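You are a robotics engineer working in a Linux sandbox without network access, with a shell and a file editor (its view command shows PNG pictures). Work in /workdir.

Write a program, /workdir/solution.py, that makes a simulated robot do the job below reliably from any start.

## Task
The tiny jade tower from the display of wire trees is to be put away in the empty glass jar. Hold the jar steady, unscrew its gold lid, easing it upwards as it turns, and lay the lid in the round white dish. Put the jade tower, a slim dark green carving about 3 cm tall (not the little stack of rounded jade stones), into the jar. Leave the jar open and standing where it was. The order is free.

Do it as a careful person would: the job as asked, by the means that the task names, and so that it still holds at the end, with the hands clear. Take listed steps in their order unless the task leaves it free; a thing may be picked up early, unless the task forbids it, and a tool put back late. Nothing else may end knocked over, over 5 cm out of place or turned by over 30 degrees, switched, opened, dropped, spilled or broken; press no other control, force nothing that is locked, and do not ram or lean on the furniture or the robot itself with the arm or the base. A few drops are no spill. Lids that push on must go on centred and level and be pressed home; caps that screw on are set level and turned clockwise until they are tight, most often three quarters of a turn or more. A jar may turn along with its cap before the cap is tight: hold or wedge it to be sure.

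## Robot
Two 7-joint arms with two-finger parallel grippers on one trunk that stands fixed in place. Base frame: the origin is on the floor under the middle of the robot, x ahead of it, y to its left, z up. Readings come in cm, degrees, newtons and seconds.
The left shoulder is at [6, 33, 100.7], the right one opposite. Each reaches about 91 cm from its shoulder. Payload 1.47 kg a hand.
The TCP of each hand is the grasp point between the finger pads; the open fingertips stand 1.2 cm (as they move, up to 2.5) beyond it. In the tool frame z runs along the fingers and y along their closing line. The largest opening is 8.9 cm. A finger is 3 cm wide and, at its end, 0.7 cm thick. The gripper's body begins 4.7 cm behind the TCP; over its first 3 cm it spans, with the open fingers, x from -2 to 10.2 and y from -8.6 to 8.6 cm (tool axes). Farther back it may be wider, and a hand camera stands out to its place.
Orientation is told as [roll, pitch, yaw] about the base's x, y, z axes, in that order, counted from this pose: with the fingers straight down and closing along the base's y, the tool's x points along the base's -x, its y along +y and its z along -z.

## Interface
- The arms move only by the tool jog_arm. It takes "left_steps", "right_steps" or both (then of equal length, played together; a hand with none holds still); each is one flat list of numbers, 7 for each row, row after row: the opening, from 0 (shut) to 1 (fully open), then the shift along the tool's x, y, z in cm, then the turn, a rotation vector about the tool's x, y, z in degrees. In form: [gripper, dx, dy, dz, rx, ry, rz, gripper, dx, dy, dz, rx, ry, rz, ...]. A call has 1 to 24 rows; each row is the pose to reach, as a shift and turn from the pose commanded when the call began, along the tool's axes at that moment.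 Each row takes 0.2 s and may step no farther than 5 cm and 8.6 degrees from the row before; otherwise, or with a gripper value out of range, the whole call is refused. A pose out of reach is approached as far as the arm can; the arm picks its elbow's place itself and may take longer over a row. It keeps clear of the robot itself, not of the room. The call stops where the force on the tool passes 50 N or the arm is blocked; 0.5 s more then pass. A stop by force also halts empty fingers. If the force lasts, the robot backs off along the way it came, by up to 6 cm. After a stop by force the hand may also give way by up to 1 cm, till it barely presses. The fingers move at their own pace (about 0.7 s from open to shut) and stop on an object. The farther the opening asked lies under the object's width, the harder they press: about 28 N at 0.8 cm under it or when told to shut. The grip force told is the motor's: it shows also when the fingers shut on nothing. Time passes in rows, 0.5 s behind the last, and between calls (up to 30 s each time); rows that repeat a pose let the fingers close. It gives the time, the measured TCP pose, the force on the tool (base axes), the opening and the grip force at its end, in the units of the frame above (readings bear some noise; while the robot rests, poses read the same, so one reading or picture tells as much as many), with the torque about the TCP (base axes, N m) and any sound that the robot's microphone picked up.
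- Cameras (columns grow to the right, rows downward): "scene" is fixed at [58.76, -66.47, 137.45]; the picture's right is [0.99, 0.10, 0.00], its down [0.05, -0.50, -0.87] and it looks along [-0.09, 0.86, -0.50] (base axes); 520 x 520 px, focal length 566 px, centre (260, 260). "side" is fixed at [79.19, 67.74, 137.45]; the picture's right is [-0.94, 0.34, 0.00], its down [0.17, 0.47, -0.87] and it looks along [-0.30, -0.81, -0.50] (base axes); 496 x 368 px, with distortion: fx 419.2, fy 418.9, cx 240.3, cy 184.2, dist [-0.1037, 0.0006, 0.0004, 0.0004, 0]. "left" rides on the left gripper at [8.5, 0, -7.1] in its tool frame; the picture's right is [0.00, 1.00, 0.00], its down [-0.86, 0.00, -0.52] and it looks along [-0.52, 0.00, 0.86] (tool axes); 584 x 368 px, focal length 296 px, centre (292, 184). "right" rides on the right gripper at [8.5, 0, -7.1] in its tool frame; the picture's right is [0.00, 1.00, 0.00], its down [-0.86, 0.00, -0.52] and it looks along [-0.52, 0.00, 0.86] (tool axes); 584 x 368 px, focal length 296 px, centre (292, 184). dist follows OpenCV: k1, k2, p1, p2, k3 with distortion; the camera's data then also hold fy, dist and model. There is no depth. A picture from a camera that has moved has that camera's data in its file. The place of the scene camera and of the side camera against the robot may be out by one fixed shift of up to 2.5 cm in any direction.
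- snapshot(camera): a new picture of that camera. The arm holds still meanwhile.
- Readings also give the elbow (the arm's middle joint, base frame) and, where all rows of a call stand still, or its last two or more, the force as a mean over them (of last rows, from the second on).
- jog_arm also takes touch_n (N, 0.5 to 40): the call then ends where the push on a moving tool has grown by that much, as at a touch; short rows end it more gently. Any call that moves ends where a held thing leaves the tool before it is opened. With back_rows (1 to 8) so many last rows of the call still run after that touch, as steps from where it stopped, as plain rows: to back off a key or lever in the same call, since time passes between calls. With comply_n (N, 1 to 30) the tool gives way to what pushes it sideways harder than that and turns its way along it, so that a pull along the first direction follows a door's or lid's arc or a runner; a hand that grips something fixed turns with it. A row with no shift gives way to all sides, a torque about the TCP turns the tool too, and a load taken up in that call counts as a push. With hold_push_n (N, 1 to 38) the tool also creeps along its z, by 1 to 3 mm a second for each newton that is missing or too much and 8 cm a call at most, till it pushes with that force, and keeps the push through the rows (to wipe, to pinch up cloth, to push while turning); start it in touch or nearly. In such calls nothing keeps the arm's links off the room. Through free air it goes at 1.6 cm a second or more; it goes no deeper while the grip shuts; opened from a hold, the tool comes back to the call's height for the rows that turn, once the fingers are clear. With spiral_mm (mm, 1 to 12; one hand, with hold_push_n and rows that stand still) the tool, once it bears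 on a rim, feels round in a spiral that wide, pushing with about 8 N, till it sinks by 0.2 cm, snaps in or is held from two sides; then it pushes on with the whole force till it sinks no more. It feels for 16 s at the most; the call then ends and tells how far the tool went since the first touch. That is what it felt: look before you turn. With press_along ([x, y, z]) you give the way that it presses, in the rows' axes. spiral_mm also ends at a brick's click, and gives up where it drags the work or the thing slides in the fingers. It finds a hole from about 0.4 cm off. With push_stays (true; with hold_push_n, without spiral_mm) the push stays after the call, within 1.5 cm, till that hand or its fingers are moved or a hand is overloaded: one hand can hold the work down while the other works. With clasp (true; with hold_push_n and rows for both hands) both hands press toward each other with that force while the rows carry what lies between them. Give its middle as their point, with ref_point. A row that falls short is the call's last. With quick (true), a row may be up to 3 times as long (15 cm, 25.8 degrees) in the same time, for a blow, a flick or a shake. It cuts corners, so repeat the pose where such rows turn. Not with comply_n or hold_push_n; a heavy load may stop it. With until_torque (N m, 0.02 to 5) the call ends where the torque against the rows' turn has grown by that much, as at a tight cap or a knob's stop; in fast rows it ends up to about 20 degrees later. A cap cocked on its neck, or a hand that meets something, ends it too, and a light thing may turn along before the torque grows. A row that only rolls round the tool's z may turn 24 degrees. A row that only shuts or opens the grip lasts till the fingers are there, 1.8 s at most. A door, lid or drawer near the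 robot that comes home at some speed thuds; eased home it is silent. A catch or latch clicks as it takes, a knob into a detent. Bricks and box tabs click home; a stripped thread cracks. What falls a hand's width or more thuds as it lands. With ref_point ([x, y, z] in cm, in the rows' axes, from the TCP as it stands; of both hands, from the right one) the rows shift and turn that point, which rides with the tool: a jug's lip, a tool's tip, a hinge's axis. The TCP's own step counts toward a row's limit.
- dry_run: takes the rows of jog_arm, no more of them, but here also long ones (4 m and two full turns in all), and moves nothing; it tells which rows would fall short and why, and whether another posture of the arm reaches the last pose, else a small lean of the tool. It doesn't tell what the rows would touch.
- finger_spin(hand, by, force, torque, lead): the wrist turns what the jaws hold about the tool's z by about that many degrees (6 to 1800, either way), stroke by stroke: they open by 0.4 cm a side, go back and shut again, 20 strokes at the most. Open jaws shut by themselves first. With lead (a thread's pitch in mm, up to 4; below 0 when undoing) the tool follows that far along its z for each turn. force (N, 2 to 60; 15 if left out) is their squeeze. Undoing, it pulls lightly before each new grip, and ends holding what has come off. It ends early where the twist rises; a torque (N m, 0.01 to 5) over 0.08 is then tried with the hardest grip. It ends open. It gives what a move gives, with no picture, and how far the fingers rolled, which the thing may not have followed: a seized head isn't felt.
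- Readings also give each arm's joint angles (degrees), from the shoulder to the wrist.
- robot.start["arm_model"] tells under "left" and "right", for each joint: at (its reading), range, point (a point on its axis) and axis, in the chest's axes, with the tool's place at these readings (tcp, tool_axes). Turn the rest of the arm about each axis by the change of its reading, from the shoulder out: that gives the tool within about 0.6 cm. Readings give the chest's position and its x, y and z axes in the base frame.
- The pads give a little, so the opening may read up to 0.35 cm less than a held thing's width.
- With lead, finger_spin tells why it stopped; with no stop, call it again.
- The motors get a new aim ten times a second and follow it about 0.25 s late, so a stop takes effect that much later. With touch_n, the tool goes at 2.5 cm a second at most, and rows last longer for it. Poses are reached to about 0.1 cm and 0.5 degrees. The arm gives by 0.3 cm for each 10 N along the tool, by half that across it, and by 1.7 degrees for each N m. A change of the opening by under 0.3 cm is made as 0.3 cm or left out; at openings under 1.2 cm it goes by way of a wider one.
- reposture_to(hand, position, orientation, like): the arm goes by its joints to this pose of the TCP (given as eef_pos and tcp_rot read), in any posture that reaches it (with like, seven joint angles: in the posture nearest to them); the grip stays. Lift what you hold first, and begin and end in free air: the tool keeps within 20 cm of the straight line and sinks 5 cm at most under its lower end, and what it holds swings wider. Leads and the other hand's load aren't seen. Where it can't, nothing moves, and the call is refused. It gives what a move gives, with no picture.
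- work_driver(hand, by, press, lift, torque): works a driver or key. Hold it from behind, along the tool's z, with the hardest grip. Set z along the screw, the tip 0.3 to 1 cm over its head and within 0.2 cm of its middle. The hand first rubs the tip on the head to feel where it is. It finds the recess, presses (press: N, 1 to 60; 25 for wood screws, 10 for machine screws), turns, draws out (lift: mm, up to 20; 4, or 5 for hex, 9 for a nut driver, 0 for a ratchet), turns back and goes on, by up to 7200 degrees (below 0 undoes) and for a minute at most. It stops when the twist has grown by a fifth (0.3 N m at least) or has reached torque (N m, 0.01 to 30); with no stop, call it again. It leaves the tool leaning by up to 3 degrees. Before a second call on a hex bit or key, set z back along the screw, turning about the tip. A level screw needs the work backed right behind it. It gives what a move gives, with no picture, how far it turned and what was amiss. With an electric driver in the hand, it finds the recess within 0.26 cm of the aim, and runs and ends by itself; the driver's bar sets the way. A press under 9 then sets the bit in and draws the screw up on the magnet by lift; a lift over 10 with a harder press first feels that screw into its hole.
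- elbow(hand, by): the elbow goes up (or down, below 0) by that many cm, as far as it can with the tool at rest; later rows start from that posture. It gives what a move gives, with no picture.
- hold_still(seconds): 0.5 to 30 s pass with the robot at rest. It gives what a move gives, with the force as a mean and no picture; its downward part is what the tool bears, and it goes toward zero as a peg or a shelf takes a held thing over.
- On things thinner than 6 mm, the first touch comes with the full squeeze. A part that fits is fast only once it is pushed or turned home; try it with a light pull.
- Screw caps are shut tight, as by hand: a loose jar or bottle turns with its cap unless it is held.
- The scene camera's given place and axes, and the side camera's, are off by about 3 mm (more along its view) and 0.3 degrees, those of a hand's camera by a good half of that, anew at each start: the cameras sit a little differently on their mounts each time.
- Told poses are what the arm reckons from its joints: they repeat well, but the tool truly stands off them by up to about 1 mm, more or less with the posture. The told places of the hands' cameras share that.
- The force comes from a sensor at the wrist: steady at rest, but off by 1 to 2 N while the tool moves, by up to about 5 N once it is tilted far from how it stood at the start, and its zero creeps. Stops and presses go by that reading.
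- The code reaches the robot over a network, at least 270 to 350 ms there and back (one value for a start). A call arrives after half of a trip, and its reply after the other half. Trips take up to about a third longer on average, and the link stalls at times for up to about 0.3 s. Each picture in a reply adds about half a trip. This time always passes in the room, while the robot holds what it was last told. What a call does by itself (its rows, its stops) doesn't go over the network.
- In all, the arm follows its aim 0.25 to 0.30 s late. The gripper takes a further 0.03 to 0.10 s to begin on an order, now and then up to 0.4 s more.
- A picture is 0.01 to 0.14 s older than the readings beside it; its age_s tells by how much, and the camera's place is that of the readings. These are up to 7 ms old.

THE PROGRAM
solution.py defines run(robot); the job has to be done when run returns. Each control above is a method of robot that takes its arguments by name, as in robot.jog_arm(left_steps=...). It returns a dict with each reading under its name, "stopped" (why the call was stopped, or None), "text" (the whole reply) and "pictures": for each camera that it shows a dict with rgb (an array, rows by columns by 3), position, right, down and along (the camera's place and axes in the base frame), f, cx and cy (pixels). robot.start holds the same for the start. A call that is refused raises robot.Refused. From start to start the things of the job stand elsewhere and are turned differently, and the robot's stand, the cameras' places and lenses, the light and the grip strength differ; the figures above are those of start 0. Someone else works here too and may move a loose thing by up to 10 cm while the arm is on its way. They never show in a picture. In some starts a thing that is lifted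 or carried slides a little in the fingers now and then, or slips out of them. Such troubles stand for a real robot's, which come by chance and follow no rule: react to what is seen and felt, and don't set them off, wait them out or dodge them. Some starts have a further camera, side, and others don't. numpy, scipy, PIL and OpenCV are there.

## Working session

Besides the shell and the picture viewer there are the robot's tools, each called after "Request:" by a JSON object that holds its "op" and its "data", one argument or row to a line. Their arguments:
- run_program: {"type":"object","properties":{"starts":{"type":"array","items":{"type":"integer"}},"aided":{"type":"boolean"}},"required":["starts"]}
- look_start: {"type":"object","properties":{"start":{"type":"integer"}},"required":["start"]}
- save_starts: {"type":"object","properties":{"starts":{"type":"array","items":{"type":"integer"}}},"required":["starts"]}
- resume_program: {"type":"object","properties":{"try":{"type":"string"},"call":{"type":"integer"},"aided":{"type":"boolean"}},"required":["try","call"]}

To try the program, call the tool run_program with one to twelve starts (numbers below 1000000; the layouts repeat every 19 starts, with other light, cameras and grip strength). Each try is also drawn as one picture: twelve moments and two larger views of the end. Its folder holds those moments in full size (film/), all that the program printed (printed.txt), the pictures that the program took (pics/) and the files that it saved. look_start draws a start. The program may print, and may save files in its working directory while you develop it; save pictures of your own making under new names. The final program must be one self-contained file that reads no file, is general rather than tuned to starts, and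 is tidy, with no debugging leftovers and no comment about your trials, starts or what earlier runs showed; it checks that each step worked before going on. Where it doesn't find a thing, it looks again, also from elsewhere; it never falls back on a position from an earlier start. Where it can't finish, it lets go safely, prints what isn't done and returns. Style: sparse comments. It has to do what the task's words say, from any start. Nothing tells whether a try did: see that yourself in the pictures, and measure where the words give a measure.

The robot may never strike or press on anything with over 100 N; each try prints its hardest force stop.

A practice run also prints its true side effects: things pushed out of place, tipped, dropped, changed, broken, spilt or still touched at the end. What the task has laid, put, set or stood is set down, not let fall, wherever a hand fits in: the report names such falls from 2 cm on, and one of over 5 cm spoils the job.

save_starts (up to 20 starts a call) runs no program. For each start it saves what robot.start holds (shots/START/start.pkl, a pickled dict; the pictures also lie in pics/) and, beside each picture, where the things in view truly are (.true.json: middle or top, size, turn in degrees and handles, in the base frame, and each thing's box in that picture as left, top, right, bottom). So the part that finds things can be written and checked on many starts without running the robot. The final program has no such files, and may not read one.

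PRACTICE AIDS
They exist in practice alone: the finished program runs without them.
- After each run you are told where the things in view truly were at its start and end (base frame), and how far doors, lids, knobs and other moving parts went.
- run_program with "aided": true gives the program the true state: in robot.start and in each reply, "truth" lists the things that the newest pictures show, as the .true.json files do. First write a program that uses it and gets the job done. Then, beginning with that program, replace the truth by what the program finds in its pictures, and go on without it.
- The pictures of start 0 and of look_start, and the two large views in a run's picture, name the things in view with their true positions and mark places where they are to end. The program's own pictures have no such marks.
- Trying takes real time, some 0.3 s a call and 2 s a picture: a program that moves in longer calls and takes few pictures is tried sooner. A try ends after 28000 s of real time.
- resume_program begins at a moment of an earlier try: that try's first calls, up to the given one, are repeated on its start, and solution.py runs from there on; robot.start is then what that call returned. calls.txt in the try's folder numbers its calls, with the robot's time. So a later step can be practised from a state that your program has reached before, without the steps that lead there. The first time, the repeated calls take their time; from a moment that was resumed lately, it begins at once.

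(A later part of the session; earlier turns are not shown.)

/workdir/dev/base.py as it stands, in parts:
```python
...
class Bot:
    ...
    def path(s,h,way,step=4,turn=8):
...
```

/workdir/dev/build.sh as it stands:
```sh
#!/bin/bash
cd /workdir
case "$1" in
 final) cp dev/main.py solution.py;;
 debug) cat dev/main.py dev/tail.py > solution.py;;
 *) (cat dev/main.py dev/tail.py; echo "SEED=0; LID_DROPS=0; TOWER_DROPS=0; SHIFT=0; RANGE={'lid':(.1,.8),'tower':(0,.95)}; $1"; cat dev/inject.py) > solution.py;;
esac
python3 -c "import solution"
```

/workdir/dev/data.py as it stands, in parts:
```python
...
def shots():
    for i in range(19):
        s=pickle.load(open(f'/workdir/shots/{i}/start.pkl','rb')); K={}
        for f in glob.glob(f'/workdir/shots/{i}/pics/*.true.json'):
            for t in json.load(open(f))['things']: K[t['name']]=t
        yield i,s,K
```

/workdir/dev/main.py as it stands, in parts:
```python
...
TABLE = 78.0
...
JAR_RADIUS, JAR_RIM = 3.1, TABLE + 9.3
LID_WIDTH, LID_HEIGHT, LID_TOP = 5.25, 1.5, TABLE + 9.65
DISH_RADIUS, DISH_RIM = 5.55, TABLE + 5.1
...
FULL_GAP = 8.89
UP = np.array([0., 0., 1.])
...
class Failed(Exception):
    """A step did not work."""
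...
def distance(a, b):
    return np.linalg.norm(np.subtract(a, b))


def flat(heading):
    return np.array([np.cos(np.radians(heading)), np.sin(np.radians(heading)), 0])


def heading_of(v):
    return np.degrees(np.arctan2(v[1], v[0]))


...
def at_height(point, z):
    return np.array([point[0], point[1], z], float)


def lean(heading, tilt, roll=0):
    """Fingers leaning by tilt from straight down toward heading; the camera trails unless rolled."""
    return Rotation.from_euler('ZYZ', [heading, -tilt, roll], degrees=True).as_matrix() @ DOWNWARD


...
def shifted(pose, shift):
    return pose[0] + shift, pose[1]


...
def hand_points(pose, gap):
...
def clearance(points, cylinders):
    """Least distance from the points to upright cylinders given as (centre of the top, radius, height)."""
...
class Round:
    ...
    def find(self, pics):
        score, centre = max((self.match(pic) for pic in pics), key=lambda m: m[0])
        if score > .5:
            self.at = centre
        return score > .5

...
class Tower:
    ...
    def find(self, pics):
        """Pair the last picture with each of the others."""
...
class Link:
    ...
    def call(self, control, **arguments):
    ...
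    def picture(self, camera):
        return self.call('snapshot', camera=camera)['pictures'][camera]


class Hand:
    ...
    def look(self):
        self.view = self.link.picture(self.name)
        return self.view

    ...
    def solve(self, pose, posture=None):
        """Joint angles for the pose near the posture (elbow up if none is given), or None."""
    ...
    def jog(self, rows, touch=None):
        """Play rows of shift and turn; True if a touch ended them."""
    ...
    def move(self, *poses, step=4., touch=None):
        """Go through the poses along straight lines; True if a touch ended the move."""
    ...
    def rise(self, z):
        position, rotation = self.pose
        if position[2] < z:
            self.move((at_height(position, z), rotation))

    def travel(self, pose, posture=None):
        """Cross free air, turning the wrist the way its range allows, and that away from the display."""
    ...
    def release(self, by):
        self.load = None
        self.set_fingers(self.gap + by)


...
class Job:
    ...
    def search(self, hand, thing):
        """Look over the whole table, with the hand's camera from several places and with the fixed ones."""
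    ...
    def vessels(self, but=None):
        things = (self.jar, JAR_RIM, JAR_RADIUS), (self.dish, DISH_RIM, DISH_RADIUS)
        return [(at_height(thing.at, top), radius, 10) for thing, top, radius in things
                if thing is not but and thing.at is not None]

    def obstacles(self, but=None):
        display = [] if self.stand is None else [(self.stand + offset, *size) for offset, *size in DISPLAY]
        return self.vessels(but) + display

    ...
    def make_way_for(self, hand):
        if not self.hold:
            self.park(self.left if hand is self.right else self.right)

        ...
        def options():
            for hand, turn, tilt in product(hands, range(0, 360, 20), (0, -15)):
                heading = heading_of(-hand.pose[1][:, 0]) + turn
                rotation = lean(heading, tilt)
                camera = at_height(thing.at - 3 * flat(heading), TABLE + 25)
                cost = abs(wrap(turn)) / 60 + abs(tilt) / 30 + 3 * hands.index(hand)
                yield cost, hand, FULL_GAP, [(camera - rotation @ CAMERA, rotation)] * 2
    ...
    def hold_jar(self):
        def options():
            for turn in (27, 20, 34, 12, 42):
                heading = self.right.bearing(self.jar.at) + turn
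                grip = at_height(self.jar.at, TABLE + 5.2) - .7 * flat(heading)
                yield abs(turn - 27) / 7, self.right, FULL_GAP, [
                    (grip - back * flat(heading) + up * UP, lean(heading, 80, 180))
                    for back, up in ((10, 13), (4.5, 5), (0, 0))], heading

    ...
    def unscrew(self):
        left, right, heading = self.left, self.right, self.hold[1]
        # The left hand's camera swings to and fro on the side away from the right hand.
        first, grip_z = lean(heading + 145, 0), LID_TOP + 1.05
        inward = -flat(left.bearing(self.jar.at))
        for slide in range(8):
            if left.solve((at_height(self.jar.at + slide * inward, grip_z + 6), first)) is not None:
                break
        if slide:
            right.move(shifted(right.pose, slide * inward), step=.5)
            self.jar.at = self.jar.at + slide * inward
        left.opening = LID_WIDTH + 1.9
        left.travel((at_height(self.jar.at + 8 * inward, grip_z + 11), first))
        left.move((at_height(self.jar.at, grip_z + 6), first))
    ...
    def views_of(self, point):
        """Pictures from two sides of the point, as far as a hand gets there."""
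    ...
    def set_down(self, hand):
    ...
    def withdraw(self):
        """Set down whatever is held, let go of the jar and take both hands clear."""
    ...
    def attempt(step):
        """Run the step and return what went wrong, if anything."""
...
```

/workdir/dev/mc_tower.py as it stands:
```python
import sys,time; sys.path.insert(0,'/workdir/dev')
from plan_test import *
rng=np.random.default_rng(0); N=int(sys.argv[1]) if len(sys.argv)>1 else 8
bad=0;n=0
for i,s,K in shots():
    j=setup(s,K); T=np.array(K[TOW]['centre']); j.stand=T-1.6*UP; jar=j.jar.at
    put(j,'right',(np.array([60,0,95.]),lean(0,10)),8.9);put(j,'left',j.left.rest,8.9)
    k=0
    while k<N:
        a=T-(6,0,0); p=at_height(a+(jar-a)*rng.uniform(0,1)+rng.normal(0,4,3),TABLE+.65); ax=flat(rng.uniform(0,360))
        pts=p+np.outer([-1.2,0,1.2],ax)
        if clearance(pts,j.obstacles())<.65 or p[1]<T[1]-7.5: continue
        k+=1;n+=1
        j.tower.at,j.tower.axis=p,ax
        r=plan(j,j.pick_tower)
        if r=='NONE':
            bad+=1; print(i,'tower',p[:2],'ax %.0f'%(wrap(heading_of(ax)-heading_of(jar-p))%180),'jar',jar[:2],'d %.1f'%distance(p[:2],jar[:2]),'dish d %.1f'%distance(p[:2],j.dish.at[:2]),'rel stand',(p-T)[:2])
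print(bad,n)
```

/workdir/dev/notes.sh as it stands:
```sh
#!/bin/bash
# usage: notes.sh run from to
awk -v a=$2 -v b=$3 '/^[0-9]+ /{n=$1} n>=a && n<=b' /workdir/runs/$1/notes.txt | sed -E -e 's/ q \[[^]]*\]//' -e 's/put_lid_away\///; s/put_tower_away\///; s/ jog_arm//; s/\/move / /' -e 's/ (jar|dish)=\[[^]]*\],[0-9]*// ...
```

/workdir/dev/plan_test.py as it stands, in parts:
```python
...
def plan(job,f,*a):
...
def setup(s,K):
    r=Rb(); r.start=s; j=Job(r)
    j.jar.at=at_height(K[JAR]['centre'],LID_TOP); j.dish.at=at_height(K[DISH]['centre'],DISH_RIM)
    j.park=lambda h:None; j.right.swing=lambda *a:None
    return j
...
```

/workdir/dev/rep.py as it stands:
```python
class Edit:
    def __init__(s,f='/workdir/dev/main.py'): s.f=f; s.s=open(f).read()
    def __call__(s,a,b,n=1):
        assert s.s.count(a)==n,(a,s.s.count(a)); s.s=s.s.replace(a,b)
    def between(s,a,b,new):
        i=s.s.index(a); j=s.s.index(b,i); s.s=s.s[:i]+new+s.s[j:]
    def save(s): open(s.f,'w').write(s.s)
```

View /tmp/m.png

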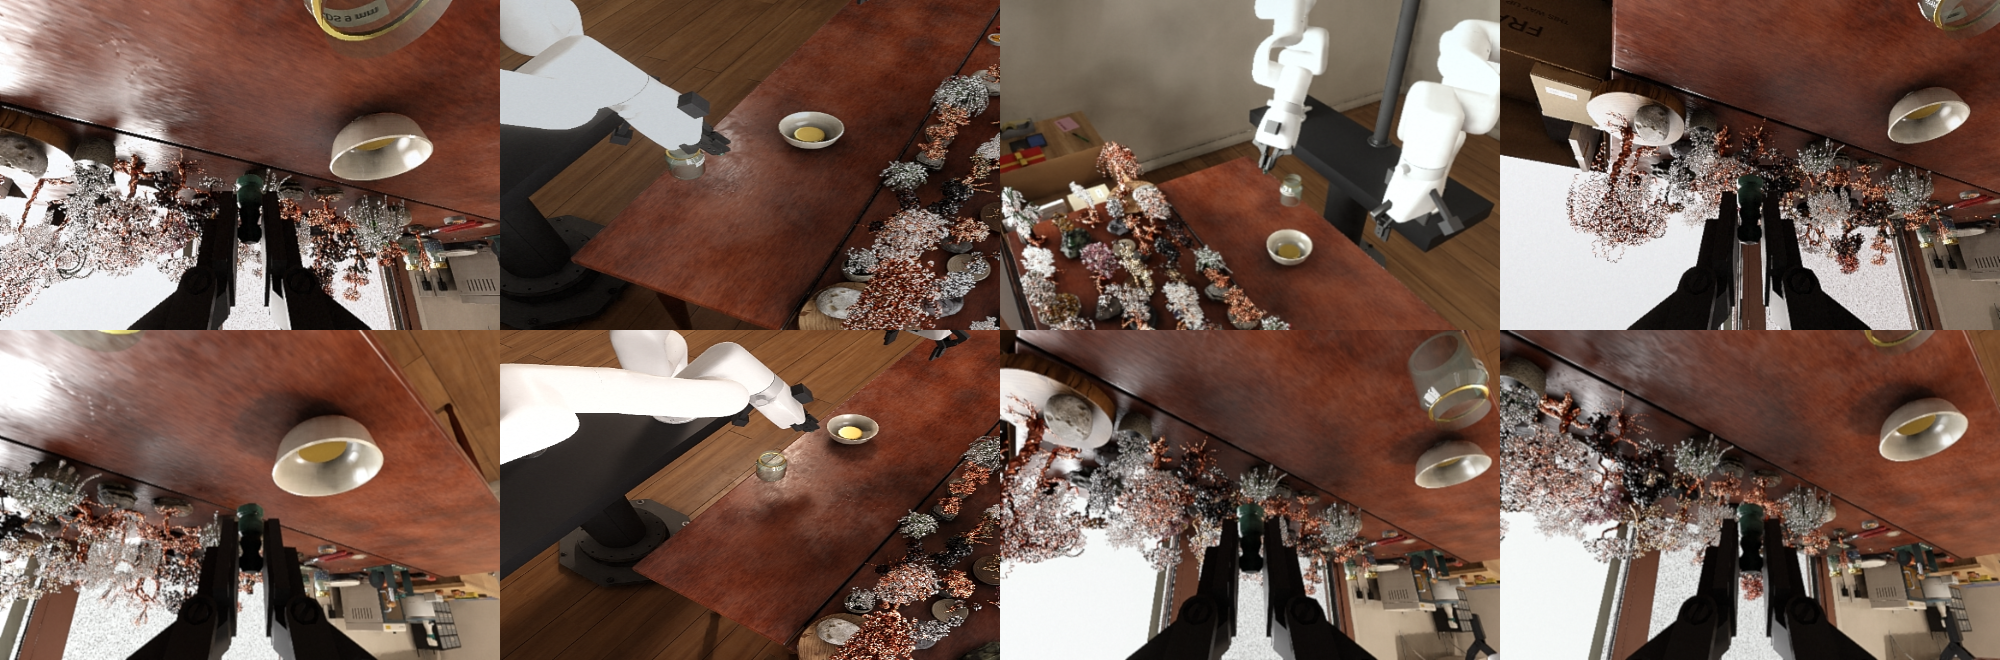

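```bash
cd /workdir; cat > /tmp/e.py <<'E'
import sys; sys.path.insert(0,'/workdir/dev')
from rep import Edit
rep=Edit()
rep('''def turn_between(a, b):''','''def turned(rotation, angle):
    return Rotation.from_euler('z', angle, degrees=True).as_matrix() @ rotation


def turn_between(a, b):''')
rep("rotation = Rotation.from_euler('z', turn, degrees=True).as_matrix() @ left.pose[1]","rotation = turned(left.pose[1], turn)")
# Hand helpers
rep('''    def bearing(self, point):''','''    @property
    def heading(self):
        return heading_of(-self.pose[1][:, 0])

    @property
    def level(self):
        """Whether the hand lies on its side, as it does to hold the jar."""
        return self.pose[1][2, 0] > .9

    def bearing(self, point):''')
rep("heading_of(-hand.pose[1][:, 0]) + turn","hand.heading + turn")
rep("heading_of(-self.left.pose[1][:, 0])","self.left.heading")
rep("if hand.pose[1][2, 0] > .7:","if hand.level:")
rep('''    def set_fingers(self, opening):''','''    def open_to(self, gap):
        """Set the opening for the next moves, unless the hand carries something."""
        if self.load is None:
            self.opening = gap

    def set_fingers(self, opening):''')
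rep('''            if hand.load is None:
                hand.opening = gap
''','''            hand.open_to(gap)
''')
rep("hand.opening = FULL_GAP","hand.open_to(FULL_GAP)",2)
rep("left.opening = LID_WIDTH + 1.9","left.open_to(LID_WIDTH + 1.9)")
rep.between("    def search(self, hand, thing):","    def vessels(",'''    def search(self, hand, thing):
        """Look from above the last known place, then all over the table, then with the fixed cameras."""
        places = [(x, y, TABLE) for y in (22, -4, 48) for x in (50, 61)]
        if thing.at is not None:
            places = [thing.at, *sorted(places, key=lambda place: distance(place, thing.at))]
        self.make_way_for(hand)
        hand.open_to(FULL_GAP)
        for turn, place in product((-25, -80, 70), places):
            heading = hand.bearing(place) + turn
            pose = at_height(place - 4 * flat(heading), TABLE + 28), lean(heading, 0)
            if pose[0][0] < 65 and hand.solve(pose) is not None and not self.attempt(lambda: hand.travel(pose)):
                if thing.find([hand.look()]):
                    return
        if not thing.find([self.link.picture(name) for name in self.fixed_cameras]):
            raise Failed(f'the {thing.name} was not found')

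''')
rep('''            elif not seen:
                self.search(hand, thing)
''','''            elif not seen and hand.level:
                break
            elif not seen:
                self.search(hand, thing)
''')
rep('''            patience -= 1 if isinstance(error, Slipped) else 4
''','''            if isinstance(error, Slipped):
                patience -= 1
            elif (patience := patience - 4) > 0:
                self.attempt(lambda: self.search(self.left, self.jar))
                self.attempt(lambda: self.search(self.left, self.dish))
''')
rep.between("    def set_down(self, hand):","    def withdraw(",'''    def set_down(self, hand):
        hand.rise(JAR_RIM + 6)
        position, rotation = hand.pose
        spots = [np.array([x, y, TABLE + 1.]) for x in (52, 58) for y in range(8, 50, 4)]
        for spot in sorted(spots, key=lambda spot: distance(spot, position)):
            facing = turned(rotation, hand.bearing(spot) - 30 - hand.heading)
            pose = spot - facing @ hand.load, facing
            if clearance(hand_points(pose, FULL_GAP), self.obstacles()) > 3 and hand.solve(pose) is not None:
                hand.travel(shifted(pose, 14 * UP))
                hand.move(shifted(pose, 3 * UP))
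                hand.move(shifted(pose, -UP), step=.3, touch=2)
                hand.release(1)
                if self.tower.stand is not None:
                    self.tower.at = spot
                return

''')
rep.s=rep.s.replace("self.stand","self.tower.stand")
rep("        self.tower.stand = None\n","")
rep("self.at = self.axis = None","self.at = self.axis = self.stand = None")
rep('''        squares = 0
''','''        if self.stand is not None and centre[0] > self.stand[0] - 4 and distance(centre, self.stand) > 11:
            return None
        squares = 0
''')
rep.between("        display = [(71, y","    def tower_grasps",'''        display = [(71, y, TABLE + 11) for y in (-6, 12, 32, 50)]
        table = [(x, y, TABLE) for y in (-4, 14, 32, 50) for x in (62, 48)]
        for point in display + table if tower.stand is None else table + [tower.stand]:
            for pic in self.views_of(np.array(point, float)):
                pics.append(pic)
                if tower.find(pics):
                    if tower.find(list(self.views_of(tower.at))):
                        return
                    break
        raise Failed('the tower was not found')

''')
rep.save()
E
python3 /tmp/e.py; sed -i 's/j\.stand/j.tower.stand/g' dev/plan_test.py dev/mc_tower.py
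cat > dev/grid_test.py <<'E'
import sys,time; sys.path.insert(0,'/workdir/dev')
from plan_test import *
i,s,K=next(shots())
for y in range(-18,56,6):
    row=[]
    for x in (41,46,52,58,64,68,71):
        j=setup(s,K); j.jar.at=jar=np.array([x,y,LID_TOP]); j.dish.at=np.array([0,90,DISH_RIM])
        o=plan(j,j.hold_jar)
        if o=='NONE': row.append('  none  '); continue
        h=j.right.bearing(jar)+float(o.split()[1][1:]); first=lean(h+145,0); inward=-flat(j.left.bearing(jar))
        k=next((k for k in range(14) if j.left.solve((at_height(jar+k*inward,94.7),first)) is not None),99)
        ok=j.left.solve((at_height(jar+(k+8)*inward,99.7),first)) is not None
        row.append(f'{o.split()[1]:>4s} s{k:<2d}'+(' ' if ok else '!'))
    print(y,*row,sep='\t')
E
python3 dev/grid_test.py 2>/dev/null
```

```text
-18	  none  	 h34 s0  	 h27 s0  	 h27 s3  	 h27 s8  	 h27 s11 	 h27 s13 
-12	 h42 s0  	 h34 s0  	 h27 s0  	 h27 s0  	 h27 s4  	 h27 s7  	 h27 s10 
-6	 h34 s0  	 h27 s0  	 h27 s0  	 h27 s0  	 h27 s0  	 h27 s4  	 h27 s6  
0	 h34 s0  	 h27 s0  	 h27 s0  	 h27 s0  	 h27 s0  	 h27 s1  	 h27 s3  
6	 h27 s0  	 h27 s0  	 h27 s0  	 h27 s0  	 h27 s0  	 h27 s0  	 h27 s1  
12	 h27 s0  	 h27 s0  	 h27 s0  	 h27 s0  	 h27 s0  	 h27 s0  	 h27 s0  
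18	 h27 s0  	 h27 s0  	 h27 s0  	 h27 s0  	 h27 s0  	 h27 s0  	 h27 s0  
24	 h27 s0  	 h27 s0  	 h27 s0  	 h27 s0  	 h27 s0  	 h27 s0  	 h27 s0  
30	 h27 s0  	 h27 s0  	 h27 s0  	 h27 s0  	 h27 s0  	 h27 s0  	  none  
36	 h27 s0  	 h27 s0  	 h27 s0  	 h27 s0  	  none  	  none  	  none  
42	 h27 s0  	 h27 s0  	 h27 s0  	  none  	  none  	  none  	  none  
48	 h27 s0  	  none  	  none  	  none  	  none  	  none  	  none  
54	  none  	  none  	  none  	  none  	  none  	  none  	  none  
```

```bash
cd /workdir; sed -i 's/for turn in (27, 20, 34, 12, 42):/for turn in (27, 20, 34, 12, 42, 3, 50):/; s/for slide in range(8):/for slide in range(12):/' dev/main.py; python3 dev/grid_test.py 2>/dev/null | sed -n '1,2p;9,13p'
cat >> dev/inject.py <<'E'
if globals().get('SLIDE'):
    _unscrew=Job.unscrew
    def unscrew(self):
        n=[SLIDE]; real=self.left.solve
        def solve(*a):
            n[0]-=1
            return None if n[0]>=0 else real(*a)
        self.left.solve=solve
        try: _unscrew(self)
        finally: del self.left.solve
    Job.unscrew=unscrew
E
dev/build.sh "SHIFT=1; SEED=1; SLIDE=4"
```

```text
-18	 h50 s0  	 h34 s0  	 h27 s0  	 h27 s3  	 h27 s8  	 h27 s11 	 h27 s13 
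-12	 h42 s0  	 h34 s0  	 h27 s0  	 h27 s0  	 h27 s4  	 h27 s7  	 h27 s10 
30	 h27 s0  	 h27 s0  	 h27 s0  	 h27 s0  	 h27 s0  	 h27 s0  	  none  
36	 h27 s0  	 h27 s0  	 h27 s0  	 h27 s0  	  none  	  none  	  none  
42	 h27 s0  	 h27 s0  	 h27 s0  	  none  	  none  	  none  	  none  
48	 h27 s0  	  none  	  none  	  none  	  none  	  none  	  none  
54	  none  	  none  	  none  	  none  	  none  	  none  	  none  
```

Request:
{"op": "run_program", "data": {
  "starts": [26,29,37,44,52],
  "aided": true
}}

```text
start 26: the program ran to its end; ended at 157 s after 88 calls; force stops 0; side effects: none; picture: runs/015_start26/film.png
truly, at the start (base frame, cm): empty bead jar middle [41.3, 14.8, 82.6], turned 112.0 degrees; bead dish middle [55.6, 33.2, 80.6], turned -49.0 degrees; jade carving middle [77.0, -5.8, 85.4], turned -90.0 degrees; lid of the empty bead jar middle [41.3, 14.8, 86.9], turned 112.0 degrees; white pitted pebble middle [76.8, -5.9, 82.2], turned -90.0 degrees; bead lavender pot middle [75.7, 2.3, 83.3], turned -90.0 degrees; coiled wire willow middle [79.7, -7.9, 90.3], turned -90.0 degrees; amber chip tree middle [79.4, 8.1, 86.2], turned -90.0 degrees; small bead plant middle [74.2, 26.4, 81.5], turned -90.0 degrees
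truly, at the end (base frame, cm): empty bead jar middle [41.3, 14.7, 82.6], turned 115.0 degrees; bead dish middle [55.6, 33.3, 80.6], turned -49.0 degrees; jade carving middle [41.9, 13.8, 79.0], turned 89.0 degrees; lid of the empty bead jar middle [55.6, 33.4, 79.4], turned 66.0 degrees; trailing bead plant middle [75.3, 55.3, 83.7], turned -90.0 degrees; flat copper tree middle [75.8, 43.9, 82.1], turned -90.0 degrees; lacy copper tree middle [80.1, 66.1, 84.6], turned -90.0 degrees; white pitted pebble middle [76.8, -5.9, 82.2], turned -90.0 degrees; coiled wire willow middle [79.7, -7.9, 90.3], turned -90.0 degrees; mixed chip tree middle [86.0, 53.3, 84.3], turned -90.0 degrees; little copper tree middle [76.1, 34.6, 82.0], turned -90.0 degrees
INJECT shift jar [-8.37 -0.85  0.  ]
MOVED 11 put_lid_away/unscrew/unscrew/move jar [41.3, 14.8, 82.7] -> [37.8, 16.7, 82.7]
INJECT shift dish [ 3.52 -6.88  0.  ]
MOVED 54 withdraw/release_jar/move jar [37.9, 17.0, 83.2] -> [41.3, 14.8, 83.2]
INJECT shift open jar [-7.2  -5.36  0.  ]
Done: the lid is in the dish and the tower in the jar.

start 29: the program ran to its end; ended at 237 s after 126 calls; force stops 0; side effects: none; picture: runs/015_start29/film.png
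truly, at the start (base frame, cm): empty bead jar middle [41.3, 21.5, 82.6], turned -100.0 degrees; bead dish middle [47.2, 43.9, 80.6], turned -147.0 degrees; jade carving middle [77.0, -10.8, 85.4], turned -90.0 degrees; lid of the empty bead jar middle [41.3, 21.5, 86.9], turned -100.0 degrees; bead lavender pot middle [75.7, -2.7, 83.3], turned -90.0 degrees; white pitted pebble middle [76.8, -10.9, 82.2], turned -90.0 degrees; amber chip tree middle [79.4, 3.1, 86.2], turned -90.0 degrees; garnet chip tree middle [76.2, 10.9, 82.1], turned -90.0 degrees; coiled wire willow middle [79.7, -12.9, 90.3], turned -90.0 degrees
truly, at the end (base frame, cm): empty bead jar middle [41.4, 21.5, 82.6], turned -106.0 degrees; bead dish middle [47.0, 43.8, 80.6], turned -147.0 degrees; jade carving middle [42.4, 20.2, 79.0], turned -59.0 degrees; lid of the empty bead jar middle [47.0, 43.9, 79.4], turned 178.0 degrees; trailing bead plant middle [75.3, 50.3, 83.7], turned -90.0 degrees; white pitted pebble middle [76.8, -10.9, 82.2], turned -90.0 degrees; lacy copper tree middle [80.1, 61.1, 84.6], turned -90.0 degrees; flat copper tree middle [75.8, 38.9, 82.1], turned -90.0 degrees; coiled wire willow middle [79.7, -12.9, 90.3], turned -90.0 degrees; bead lavender pot middle [75.7, -2.7, 83.3], turned -90.0 degrees; mixed chip tree middle [86.0, 48.3, 84.3], turned -90.0 degrees
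INJECT shift jar [ 5.09 -5.19  0.  ]
MOVED 11 put_lid_away/unscrew/unscrew/move jar [41.4, 21.5, 82.7] -> [37.6, 22.7, 82.7]
INJECT shift dish [6.65 3.9  0.  ]
MOVED 53 withdraw/release_jar/move jar [37.6, 22.9, 83.0] -> [41.4, 21.5, 83.0]
INJECT shift open jar [2.23 9.32 0.  ]
Problem: the open jar was not found.
Done: the lid is in the dish and the tower in the jar.

start 37: the program ran to its end; ended at 166 s after 88 calls; force stops 0; side effects: none; picture: runs/015_start37/film.png
truly, at the start (base frame, cm): empty bead jar middle [47.6, -13.1, 82.6], turned -150.0 degrees; bead dish middle [45.4, 27.8, 80.6], turned 141.0 degrees; jade carving middle [77.0, -10.8, 85.4], turned -90.0 degrees; lid of the empty bead jar middle [47.6, -13.1, 86.9], turned -150.0 degrees
truly, at the end (base frame, cm): empty bead jar middle [47.7, -13.2, 82.6], turned -151.0 degrees; bead dish middle [45.0, 27.9, 80.6], turned 141.0 degrees; jade carving middle [47.8, -12.8, 80.0], turned -96.0 degrees; trailing bead plant middle [75.3, 50.3, 83.7], turned -90.0 degrees; lid of the empty bead jar middle [45.1, 27.8, 79.4], turned 130.0 degrees; white pitted pebble middle [76.8, -10.9, 82.2], turned -90.0 degrees; lacy copper tree middle [80.1, 61.1, 84.6], turned -90.0 degrees; flat copper tree middle [75.8, 38.9, 82.1], turned -90.0 degrees; coiled wire willow middle [79.7, -12.9, 90.3], turned -90.0 degrees; bead lavender pot middle [75.7, -2.7, 83.3], turned -90.0 degrees; mixed chip tree middle [86.0, 48.3, 84.3], turned -90.0 degrees
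INJECT shift jar [ 8.42 -0.04  0.  ]
MOVED 11 put_lid_away/unscrew/unscrew/move jar [47.8, -13.2, 82.7] -> [45.1, -10.2, 82.7]
INJECT shift dish [-9.72 -1.47  0.  ]
MOVED 52 withdraw/release_jar/move jar [45.3, -10.0, 83.0] -> [47.8, -13.2, 82.9]
INJECT shift open jar [ 5.01 -5.44  0.  ]
Done: the lid is in the dish and the tower in the jar.

start 44: the program ran to its end; ended at 166 s after 86 calls; force stops 0; side effects: none; picture: runs/015_start44/film.png
truly, at the start (base frame, cm): empty bead jar middle [65.6, 2.4, 82.6], turned -34.0 degrees; bead dish middle [48.1, 25.6, 80.6], turned 40.0 degrees; jade carving middle [77.0, -5.8, 85.4], turned -90.0 degrees; lid of the empty bead jar middle [65.6, 2.4, 86.9], turned -34.0 degrees; small bead plant middle [74.2, 26.4, 81.5], turned -90.0 degrees; garnet chip tree middle [76.2, 15.9, 82.1], turned -90.0 degrees
truly, at the end (base frame, cm): empty bead jar middle [65.4, 2.4, 82.6], turned -37.0 degrees; bead dish middle [48.1, 25.6, 80.6], turned 40.0 degrees; jade carving middle [65.9, 1.5, 79.0], turned -161.0 degrees; trailing bead plant middle [75.3, 55.3, 83.7], turned -90.0 degrees; flat copper tree middle [75.8, 43.9, 82.1], turned -90.0 degrees; lid of the empty bead jar middle [48.1, 25.5, 79.4], turned -114.0 degrees; lacy copper tree middle [80.1, 66.1, 84.6], turned -90.0 degrees; white pitted pebble middle [76.8, -5.9, 82.2], turned -90.0 degrees; coiled wire willow middle [79.7, -7.9, 90.3], turned -90.0 degrees; mixed chip tree middle [86.0, 53.3, 84.3], turned -90.0 degrees; little copper tree middle [76.1, 34.6, 82.0], turned -90.0 degrees; bead lavender pot middle [75.7, 2.3, 83.3], turned -90.0 degrees
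INJECT shift jar [-5.69 -2.14  0.  ]
MOVED 11 put_lid_away/unscrew/unscrew/move jar [65.6, 2.4, 82.7] -> [62.0, 4.2, 82.7]
INJECT shift dish [ 1.88 -4.65  0.  ]
MOVED 52 withdraw/release_jar/move jar [62.0, 4.2, 83.1] -> [65.7, 2.3, 83.2]
INJECT shift open jar [-4.5   7.39  0.  ]
Done: the lid is in the dish and the tower in the jar.

start 52: the program ran to its end; ended at 164 s after 87 calls; force stops 0; side effects: none; picture: runs/015_start52/film.png
truly, at the start (base frame, cm): empty bead jar middle [55.6, -3.5, 82.6], turned -109.0 degrees; bead dish middle [46.4, 53.8, 80.6], turned 92.0 degrees; jade carving middle [77.0, -0.8, 85.4], turned -90.0 degrees; lid of the empty bead jar middle [55.6, -3.5, 86.9], turned -109.0 degrees
truly, at the end (base frame, cm): empty bead jar middle [55.9, -3.6, 82.6], turned -108.0 degrees; bead dish middle [46.4, 53.8, 80.6], turned 92.0 degrees; jade carving middle [55.1, -2.2, 80.1], turned -91.0 degrees; lid of the empty bead jar middle [46.4, 53.7, 79.4], turned 172.0 degrees; trailing bead plant middle [75.3, 60.3, 83.7], turned -90.0 degrees; flat copper tree middle [75.8, 48.9, 82.1], turned -90.0 degrees; little copper tree middle [76.1, 39.6, 82.0], turned -90.0 degrees; lacy copper tree middle [80.1, 71.1, 84.6], turned -90.0 degrees; mixed chip tree middle [86.0, 58.3, 84.3], turned -90.0 degrees; white pitted pebble middle [76.8, -0.9, 82.2], turned -90.0 degrees; small bead plant middle [74.2, 31.4, 81.5], turned -90.0 degrees; coiled wire willow middle [79.7, -2.9, 90.3], turned -90.0 degrees
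INJECT shift jar [-4.18 -5.57  0.  ]
MOVED 11 put_lid_away/unscrew/unscrew/move jar [55.9, -3.6, 82.7] -> [52.7, -1.2, 82.7]
INJECT shift dish [5.15 1.88 0.  ]
MOVED 53 withdraw/release_jar/move jar [52.7, -1.1, 83.1] -> [55.9, -3.6, 83.1]
INJECT shift open jar [-4.11  8.82  0.  ]
Done: the lid is in the dish and the tower in the jar.
```

```bash
cd /workdir; python3 - <<'E'
import pickle
for run in('015_start26','015_start44','014_start20','014_start32'):
  print(run)
  for tag,cam,p,r in pickle.load(open(f'/workdir/runs/{run}/log.pkl','rb')):
    t=[x for x in r.get('truth',[]) if x['name']=='empty bead jar']
    if t and 5<int(tag.split()[0])<66: print('  ',tag[:44],t[0]['centre'],t[0]['tilt'],r['right_eef_pos'],r['right_tcp_rot'],r['right_contact_force'])
E
dev/notes.sh 015_start44 13 36 170 | sed -e 's/unscrew\/unscrew/u/; s/ lid=.*//' ; dev/notes.sh 015_start29 75 112 150 | grep -v snapshot | sed -e 's/approach\/approach/app/; s/ lid=.*//; s/ F \[[^]]*\]//' | head -44
```

```text
015_start26
   6 put_lid_away/hold_jar/approach/approach [41.3, 14.8, 82.6] 0 [39.73, 4.31, 96.16] [-1.0, 80.0, -100.6] [0.7, -1.2, -0.3]
   8 put_lid_away/hold_jar/approach/approach [41.3, 14.8, 82.6] 0 [40.55, 9.71, 88.17] [0.1, 79.8, -99.5] [0.6, -1.2, -0.9]
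   14 put_lid_away/unscrew/unscrew [37.8, 16.7, 82.7] 0 [37.69, 16.08, 83.24] [-1.0, 80.1, -100.0] [0.4, -0.9, -0.4]
   39 put_lid_away/lay_lid/approach/approach [37.9, 17.0, 83.2] 0 [37.78, 16.38, 83.79] [0.3, 80.1, -98.6] [0.6, -1.2, -1.6]
   41 put_lid_away/lay_lid/approach/approach/se [37.9, 17.0, 83.2] 0 [37.81, 16.38, 83.78] [0.3, 80.1, -98.7] [0.5, -1.1, -1.4]
   43 put_lid_away/lay_lid/approach/approach [37.9, 17.0, 83.2] 0 [37.8, 16.37, 83.79] [0.3, 80.1, -98.7] [0.5, -1.1, -1.6]
   45 put_lid_away/lay_lid/approach/approach [37.9, 17.0, 83.2] 0 [37.8, 16.38, 83.79] [0.3, 80.1, -98.7] [0.5, -1.1, -1.3]
   51 put_lid_away/lid_in_dish/overlook/approac [37.9, 17.0, 83.2] 0 [37.79, 16.38, 83.77] [0.3, 80.1, -98.7] [0.6, -1.0, -1.4]
   60 put_tower_away/find_tower/views_of [41.3, 14.7, 82.6] 0 [62.01, -12.03, 101.11] [0.1, -20.4, 8.7] [0.0, -0.5, -0.2]
   62 put_tower_away/find_tower/views_of [41.3, 14.7, 82.6] 0 [62.05, -0.07, 100.92] [-0.2, -19.8, -7.4] [0.3, -0.5, -0.1]
   64 put_tower_away/find_tower/views_of [41.3, 14.7, 82.6] 0 [68.0, -11.52, 97.32] [-0.1, -19.9, 7.0] [0.1, -0.4, -0.2]
015_start44
   6 put_lid_away/hold_jar/approach/approach [65.6, 2.4, 82.6] 0 [59.8, -6.83, 96.22] [-1.6, 79.9, -123.8] [0.1, -1.5, 1.5]
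   8 put_lid_away/hold_jar/approach/approach [65.6, 2.4, 82.6] 0 [62.82, -2.16, 88.21] [1.5, 80.1, -121.2] [0.1, -1.5, 1.3]
   14 put_lid_away/unscrew/unscrew [62.1, 4.2, 82.7] 0 [61.58, 3.44, 83.18] [-1.1, 80.0, -123.6] [0.2, -1.4, 1.6]
   39 put_lid_away/lay_lid/approach/approach [62.0, 4.3, 83.1] 0 [61.54, 3.51, 83.67] [-1.0, 80.5, -123.3] [0.3, -1.5, 0.6]
   41 put_lid_away/lay_lid/approach/approach [62.0, 4.3, 83.1] 0 [61.55, 3.5, 83.66] [-0.9, 80.5, -123.3] [0.1, -1.5, 0.7]
   43 put_lid_away/lay_lid/approach/approach [62.0, 4.3, 83.1] 0 [61.55, 3.5, 83.67] [-0.9, 80.5, -123.3] [0.2, -1.4, 0.4]
   49 put_lid_away/lid_in_dish/overlook/approac [62.0, 4.2, 83.1] 0 [61.55, 3.49, 83.67] [-1.0, 80.5, -123.3] [0.0, -1.4, 0.6]
   58 put_tower_away/find_tower/views_of [65.6, 2.4, 82.6] 0 [62.02, -12.14, 100.92] [0.0, -19.9, 8.5] [0.0, -0.7, 0.3]
   60 put_tower_away/find_tower/views_of [65.6, 2.4, 82.6] 0 [61.95, -0.09, 101.01] [0.0, -20.1, -7.2] [0.1, -0.7, 0.3]
   62 put_tower_away/find_tower/views_of [65.6, 2.4, 82.6] 0 [67.66, -11.47, 97.48] [0.2, -19.7, 7.1] [-0.7, -0.1, -0.1]
   64 put_tower_away/find_tower/views_of [65.6, 2.4, 82.6] 0 [67.93, 0.55, 97.46] [-0.4, -20.1, -9.0] [0.1, -0.2, 0.1]
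014_start20
   6 put_lid_away/hold_jar/approach/approach [46.9, 26.9, 82.6] 0 [45.68, 16.54, 96.13] [0.3, 80.0, -96.9] [-0.3, -1.7, -4.2]
   8 put_lid_away/hold_jar/approach/approach [46.9, 26.9, 82.6] 0 [46.29, 22.08, 88.21] [0.3, 80.0, -97.2] [-0.1, -1.6, -4.4]
   13 put_lid_away/unscrew [46.9, 26.9, 82.7] 0 [46.86, 26.48, 83.21] [0.2, 79.9, -97.1] [-0.4, -1.8, -4.5]
   38 put_lid_away/lay_lid/approach/approach [46.8, 26.9, 83.4] 1 [46.8, 26.49, 83.94] [0.4, 80.7, -96.6] [0.0, -1.6, -5.4]
   41 put_lid_away/lay_lid/approach/approach [46.8, 26.9, 83.4] 1 [46.8, 26.49, 83.94] [0.4, 80.7, -96.6] [-0.2, -1.8, -5.3]
   43 put_lid_away/lay_lid/approach/approach [46.8, 26.9, 83.4] 1 [46.8, 26.49, 83.93] [0.4, 80.7, -96.7] [-0.3, -1.7, -5.4]
   49 put_lid_away/lid_in_dish/overlook/approac [46.8, 26.9, 83.4] 1 [46.81, 26.48, 83.9] [0.4, 80.7, -96.7] [-0.1, -1.8, -5.5]
   57 put_tower_away/find_tower/views_of [46.8, 27.0, 82.6] 0 [62.07, -12.05, 101.15] [0.1, -20.2, 8.2] [0.5, -0.9, 0.2]
   59 put_tower_away/find_tower/views_of [46.8, 27.0, 82.6] 0 [61.95, -0.22, 100.89] [0.0, -19.9, -7.2] [0.6, -1.1, -0.7]
   61 put_tower_away/find_tower/views_of [46.8, 27.0, 82.6] 0 [67.72, -11.44, 97.21] [0.0, -20.1, 7.5] [0.5, 0.1, -0.5]
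   63 put_tower_away/find_tower/views_of [46.8, 27.0, 82.6] 0 [68.28, 0.0, 97.19] [-0.2, -20.3, -9.6] [0.8, -1.7, 0.1]
   65 put_tower_away/pick_tower/approach/approa [46.8, 27.0, 82.6] 0 [68.58, -5.46, 91.25] [-0.1, -32.9, 0.1] [1.2, -1.9, -1.0]
014_start32
   6 put_lid_away/hold_jar/approach/approach [63.6, 15.6, 82.6] 0 [59.45, 5.82, 96.26] [-0.1, 79.9, -112.9] [0.2, 0.4, -0.2]
   8 put_lid_away/hold_jar/approach/approach [63.6, 15.6, 82.6] 0 [61.62, 10.95, 88.15] [-0.3, 79.9, -113.0] [0.0, 0.4, -0.4]
   13 put_lid_away/unscrew [63.6, 15.6, 82.7] 0 [63.34, 14.98, 83.24] [0.1, 80.0, -112.5] [-0.7, 0.6, 0.1]
   38 put_lid_away/lay_lid/approach/approach [63.6, 15.7, 83.1] 0 [63.31, 15.14, 83.72] [1.0, 80.2, -111.6] [-0.2, 0.5, -1.2]
   41 put_lid_away/lay_lid/approach/approach [63.6, 15.8, 83.2] 0 [63.31, 15.12, 83.74] [1.0, 80.2, -111.6] [-0.3, 0.6, -1.3]
   43 put_lid_away/lay_lid/approach/approach [63.6, 15.7, 83.1] 0 [63.32, 15.13, 83.73] [1.0, 80.2, -111.6] [-0.1, 0.7, -1.4]
   49 put_lid_away/lid_in_dish/overlook/approac [63.6, 15.7, 83.1] 0 [63.31, 15.14, 83.71] [1.0, 80.2, -111.6] [-0.2, 0.7, -1.7]
   57 put_tower_away/find_tower/views_of [63.6, 15.8, 82.6] 0 [62.14, -12.0, 100.97] [-0.2, -19.8, 9.0] [-0.2, -0.3, 0.2]
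   59 put_tower_away/find_tower/views_of [63.6, 15.8, 82.6] 0 [61.95, -0.22, 100.99] [0.2, -20.4, -7.9] [0.1, 0.0, 0.2]
   61 put_tower_away/find_tower/views_of [63.6, 15.8, 82.6] 0 [73.05, -6.66, 97.28] [0.1, -19.8, 9.0] [0.1, 0.1, -0.1]
   63 put_tower_away/find_tower/views_of [63.6, 15.8, 82.6] 0 [69.88, 4.88, 97.32] [0.0, -19.8, -7.0] [0.6, -0.1, 0.4]
   65 put_tower_away/pick_tower/approach/approa [63.6, 15.8, 82.6] 0 [73.95, -0.59, 91.59] [0.0, -33.1, 0.3] [-0.1, -0.1, 0.4]
13 t=31.4 u l [61.98, 4.08, 94.6] [-0.1, -0.2, -157.3] gap 7.22 F [0.0, 0.1, -0.1] 
14 t=31.4 snapshot u left  tower=[77.0, -5.8, 85.4],0
      match: jar 0.79 [61.95  4.09 87.65]
15 t=35.2 u l [61.99, 4.02, 88.75] [0.0, -0.1, -157.2] gap 7.22 F [0.2, 0.1, 0.2] 
16 t=36.6 u/grasp/set_fingers l [62.0, 4.07, 88.75] [-0.1, -0.1, -157.7] gap 5.22 F [-0.8, 1.7, 0.9] 
17 t=38.9 u l [62.03, 4.04, 88.89] [0.0, 0.1, -87.3] gap 5.22 F [0.8, 1.1, -1.5] 
18 t=40.5 u l [62.05, 4.06, 88.99] [0.0, 0.1, -87.4] gap 5.22 F [0.1, 0.6, -1.5] STOP 4 the force on the tool change
19 t=41.5 u l [62.05, 3.99, 88.92] [0.0, 0.1, -87.4] gap 5.22 F [0.0, 1.5, 0.5] 
20 t=43.0 u/release/set_fingers l [62.04, 4.0, 88.91] [0.0, 0.2, -87.4] gap 6.4 F [-0.1, 0.2, 0.0] 
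21 t=45.9 u l [62.0, 4.07, 88.92] [0.1, -0.1, -157.3] gap 6.4 F [-0.2, 0.2, 0.4] 
22 t=47.3 u/grasp/set_fingers l [62.0, 4.12, 88.94] [0.0, -0.1, -157.2] gap 5.25 F [-0.8, 1.3, 0.9] 
23 t=49.5 u l [62.02, 4.11, 89.07] [0.3, -0.3, -87.3] gap 5.25 F [1.2, 1.2, 0.1] 
24 t=51.4 u l [61.99, 4.08, 89.23] [0.3, -0.2, -87.4] gap 5.25 F [0.9, 1.3, 0.2] STOP 5 the force on the tool change
25 t=52.4 u l [61.99, 4.1, 89.18] [0.3, -0.2, -87.4] gap 5.25 F [-0.1, 1.4, 1.4] 
26 t=53.8 u/release/set_fingers l [61.98, 4.13, 89.08] [0.2, -0.4, -87.4] gap 6.44 F [-0.1, 0.1, 0.3] 
27 t=56.7 u l [62.06, 4.06, 89.1] [0.0, 0.1, -157.5] gap 6.44 F [0.2, 0.0, 0.5] 
28 t=58.1 u/grasp/set_fingers l [61.96, 4.1, 89.07] [-0.1, 0.0, -157.4] gap 5.22 F [-1.8, 1.7, 1.0] 
29 t=60.4 u l [61.98, 4.07, 89.18] [0.1, 0.2, -87.2] gap 5.22 F [0.5, 2.1, 0.2] 
30 t=62.0 u l [62.0, 4.06, 89.35] [0.1, 0.2, -87.2] gap 5.22 F [-0.1, 0.9, -1.0] STOP 4 the force on the tool change
31 t=63.1 u l [62.03, 4.07, 89.27] [0.1, 0.2, -87.2] gap 5.22 F [-0.6, 0.7, 1.3] 
32 t=64.5 u/release/set_fingers l [62.0, 4.06, 89.21] [0.1, 0.2, -87.2] gap 6.4 F [0.1, 0.1, 0.2] 
33 t=67.4 u l [61.96, 4.11, 89.18] [0.1, -0.2, -157.8] gap 6.4 F [-0.1, 0.4, 0.2] 
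34 t=68.8 u/grasp/set_fingers l [61.95, 4.12, 89.23] [-0.1, -0.2, -157.7] gap 5.14 F [-1.0, 1.8, 1.2] 
35 t=71.1 u l [61.93, 4.09, 89.3] [0.0, -0.3, -87.2] gap 5.14 F [1.3, 1.3, 0.5] 
36 t=73.5 u l [61.95, 4.08, 90.51] [0.0, -0.4, -87.4] gap 5.14 F [-0.3, 0.2, 0.3] 
75 t=142.2 drop_tower/app/travel r [42.69, 29.94, 95.28] [0.2, -33.1, 39.3] gap 1.27 
      match: open jar 0.16 [42.92 40.52 86.  ]
77 t=145.8 drop_tower/app/search/travel r [45.96, -4.62, 106.07] [0.0, -0.3, 8.6] gap 1.27 
      match: open jar 0.29 [41.25 21.5  86.  ]
79 t=147.9 drop_tower/app/search/travel r [57.1, -4.2, 106.0] [0.0, 0.2, 3.0] gap 1.27 
      match: open jar 0.17 [ 75.   -15.65  86.  ]
81 t=150.8 drop_tower/app/search/travel r [47.19, -0.99, 105.98] [0.1, -0.1, -47.0] gap 1.27 
      match: open jar 0.19 [74.15 -8.7  86.  ]
83 t=153.1 drop_tower/app/search/travel r [58.64, -0.9, 105.92] [0.1, -0.1, -52.1] gap 1.27 
      match: open jar 0.11 [72.55 -7.75 86.  ]
85 t=159.5 drop_tower/app/search/travel r [52.27, -6.6, 106.06] [0.2, 0.0, 140.0] gap 1.27 
86 t=161.6 drop_tower/app/search/travel r [50.92, -7.86, 105.96] [0.1, -0.1, 103.5] gap 1.27 
      match: open jar 0.12 [44.   3.2 86. ]
88 t=163.9 drop_tower/app/search/travel r [61.57, -7.98, 106.05] [0.0, 0.1, 97.7] gap 1.27 
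      match: open jar 0.45 [41.45 21.3  86.  ]
      match: open jar 0.35 [63.05 -0.85 86.  ]
      match: open jar 0.25 [46.5  49.35 86.  ]
92 t=171.6 withdraw/free/set_down/travel r [54.08, -0.59, 100.2] [0.6, -1.0, -113.6] gap 1.27 
93 t=177.2 withdraw/free/set_down/travel r [58.18, 7.99, 95.69] [0.1, 0.1, 8.3] gap 1.27 
94 t=178.9 withdraw/free/set_down r [58.21, 8.08, 84.48] [0.1, 0.1, 8.3] gap 1.27 
95 t=181.8 withdraw/free/set_down r [58.21, 8.09, 82.21] [0.0, 0.1, 8.3] gap 1.27 STOP 11 the force on the tool change
96 t=184.1 withdraw/free/set_down/release/set_fingers r [58.19, 8.11, 82.21] [0.0, 0.1, 8.3] gap 2.23 
97 t=185.9 withdraw/back_off/rise r [58.14, 8.13, 94.93] [0.1, 0.0, 8.4] gap 2.23 
98 t=188.6 withdraw/park/travel r [46.01, -19.99, 106.04] [-0.1, -15.3, -4.9] gap 8.88 
99 t=191.3 search/travel l [40.16, 32.61, 105.98] [0.5, 0.2, -28.2] gap 8.88 
      match: open jar 0.66 [41.35 21.6  86.  ]
101 t=193.6 search/travel l [43.06, 44.5, 106.01] [-0.6, 0.1, -10.6] gap 8.88 
      match: dish 0.96 [46.9 43.7 83.1]
103 t=197.6 find_tower/views_of/make_way_for/park/travel l [47.98, 56.01, 105.94] [0.0, -0.1, -95.0] gap 8.88 
104 t=199.9 find_tower/views_of/travel r [51.02, -0.21, 95.0] [0.2, -9.8, 24.1] gap 8.88 
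106 t=201.9 find_tower/views_of/travel r [47.8, 11.08, 95.03] [-0.1, -10.0, 8.1] gap 8.88 
      find: True [58.67  8.68 78.58] [0.98 0.17 0.  ]
108 t=204.3 pick_tower/app/travel r [58.52, 8.83, 93.38] [0.0, 0.2, 10.3] gap 2.81 
      sight: True
110 t=209.5 pick_tower/app r [58.75, 8.65, 84.04] [0.2, -0.3, 9.8] gap 2.81 
      sight: True
112 t=212.1 pick_tower/take_flat r [58.62, 8.69, 81.22] [0.0, 0.1, 9.8] gap 2.81 
```

```bash
cd /workdir; cat > /tmp/e.py <<'E'
import sys; sys.path.insert(0,'/workdir/dev')
from rep import Edit
rep=Edit()
rep('''    def jog(self, rows, touch=None):
        """Play rows of shift and turn; True if a touch ended them."""
        steps = [float(x) for row in rows for x in (self.opening / FULL_GAP, *row)]
        guard = {'touch_n': touch} if touch else {}
        stopped = self.link.call('jog_arm', **{f'{self.name}_steps': steps}, **guard)['stopped']
''','''    def jog(self, rows, touch=None, **options):
        """Play rows of shift and turn; True if a touch ended them."""
        options[f'{self.name}_steps'] = [float(x) for row in rows for x in (self.opening / FULL_GAP, *row)]
        if touch:
            options['touch_n'] = touch
        stopped = self.link.call('jog_arm', **options)['stopped']
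''')
rep('''    def carry(self, centre):''','''    def press_down(self, force):
        """Keep pressing until this hand moves again."""
        self.jog([(0,) * 6] * 6, hold_push_n=force, press_along=(-UP @ self.pose[1]).tolist(), push_stays=True)

    def carry(self, centre):''')
rep('''        left.open_to(LID_WIDTH + 1.9)
''','''        right.press_down(10)
        left.open_to(LID_WIDTH + 1.9)
''')
rep('''            if not left.jog([(0, 0, -.15 * i, 0, 0, 0) for i in range(1, 9)], touch=4):''','''            if not left.jog([(0, 0, -up, 0, 0, 0) for up in (*np.arange(.15, 1.3, .15), 1.6, 2.1, 2.7)], touch=4):''')
rep('''        left.move(shifted(left.pose, 1.5 * UP))
''','')
rep('''            if np.linalg.norm(slid) > .7:
''','''            if self.right.opening < FULL_GAP and np.linalg.norm(slid) > .7:
''')
rep('''            pose = at_height(place - 4 * flat(heading), TABLE + 28), lean(heading, 0)
            if pose[0][0] < 65 and hand.solve(pose) is not None and not self.attempt(lambda: hand.travel(pose)):
                if thing.find([hand.look()]):
                    return
''','''            poses = ((at_height(place - back * flat(heading), TABLE + up), lean(heading, 0))
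                     for back, up in ((4, 28), (4, 21), (9, 21)))
            pose = next((pose for pose in poses if pose[0][0] < 65 and hand.solve(pose) is not None), None)
            if pose and not self.attempt(lambda: hand.travel(pose)) and thing.find([hand.look()]):
                return
''')
rep.save()
E
python3 /tmp/e.py; dev/build.sh debug
```

```text
(no output)
```

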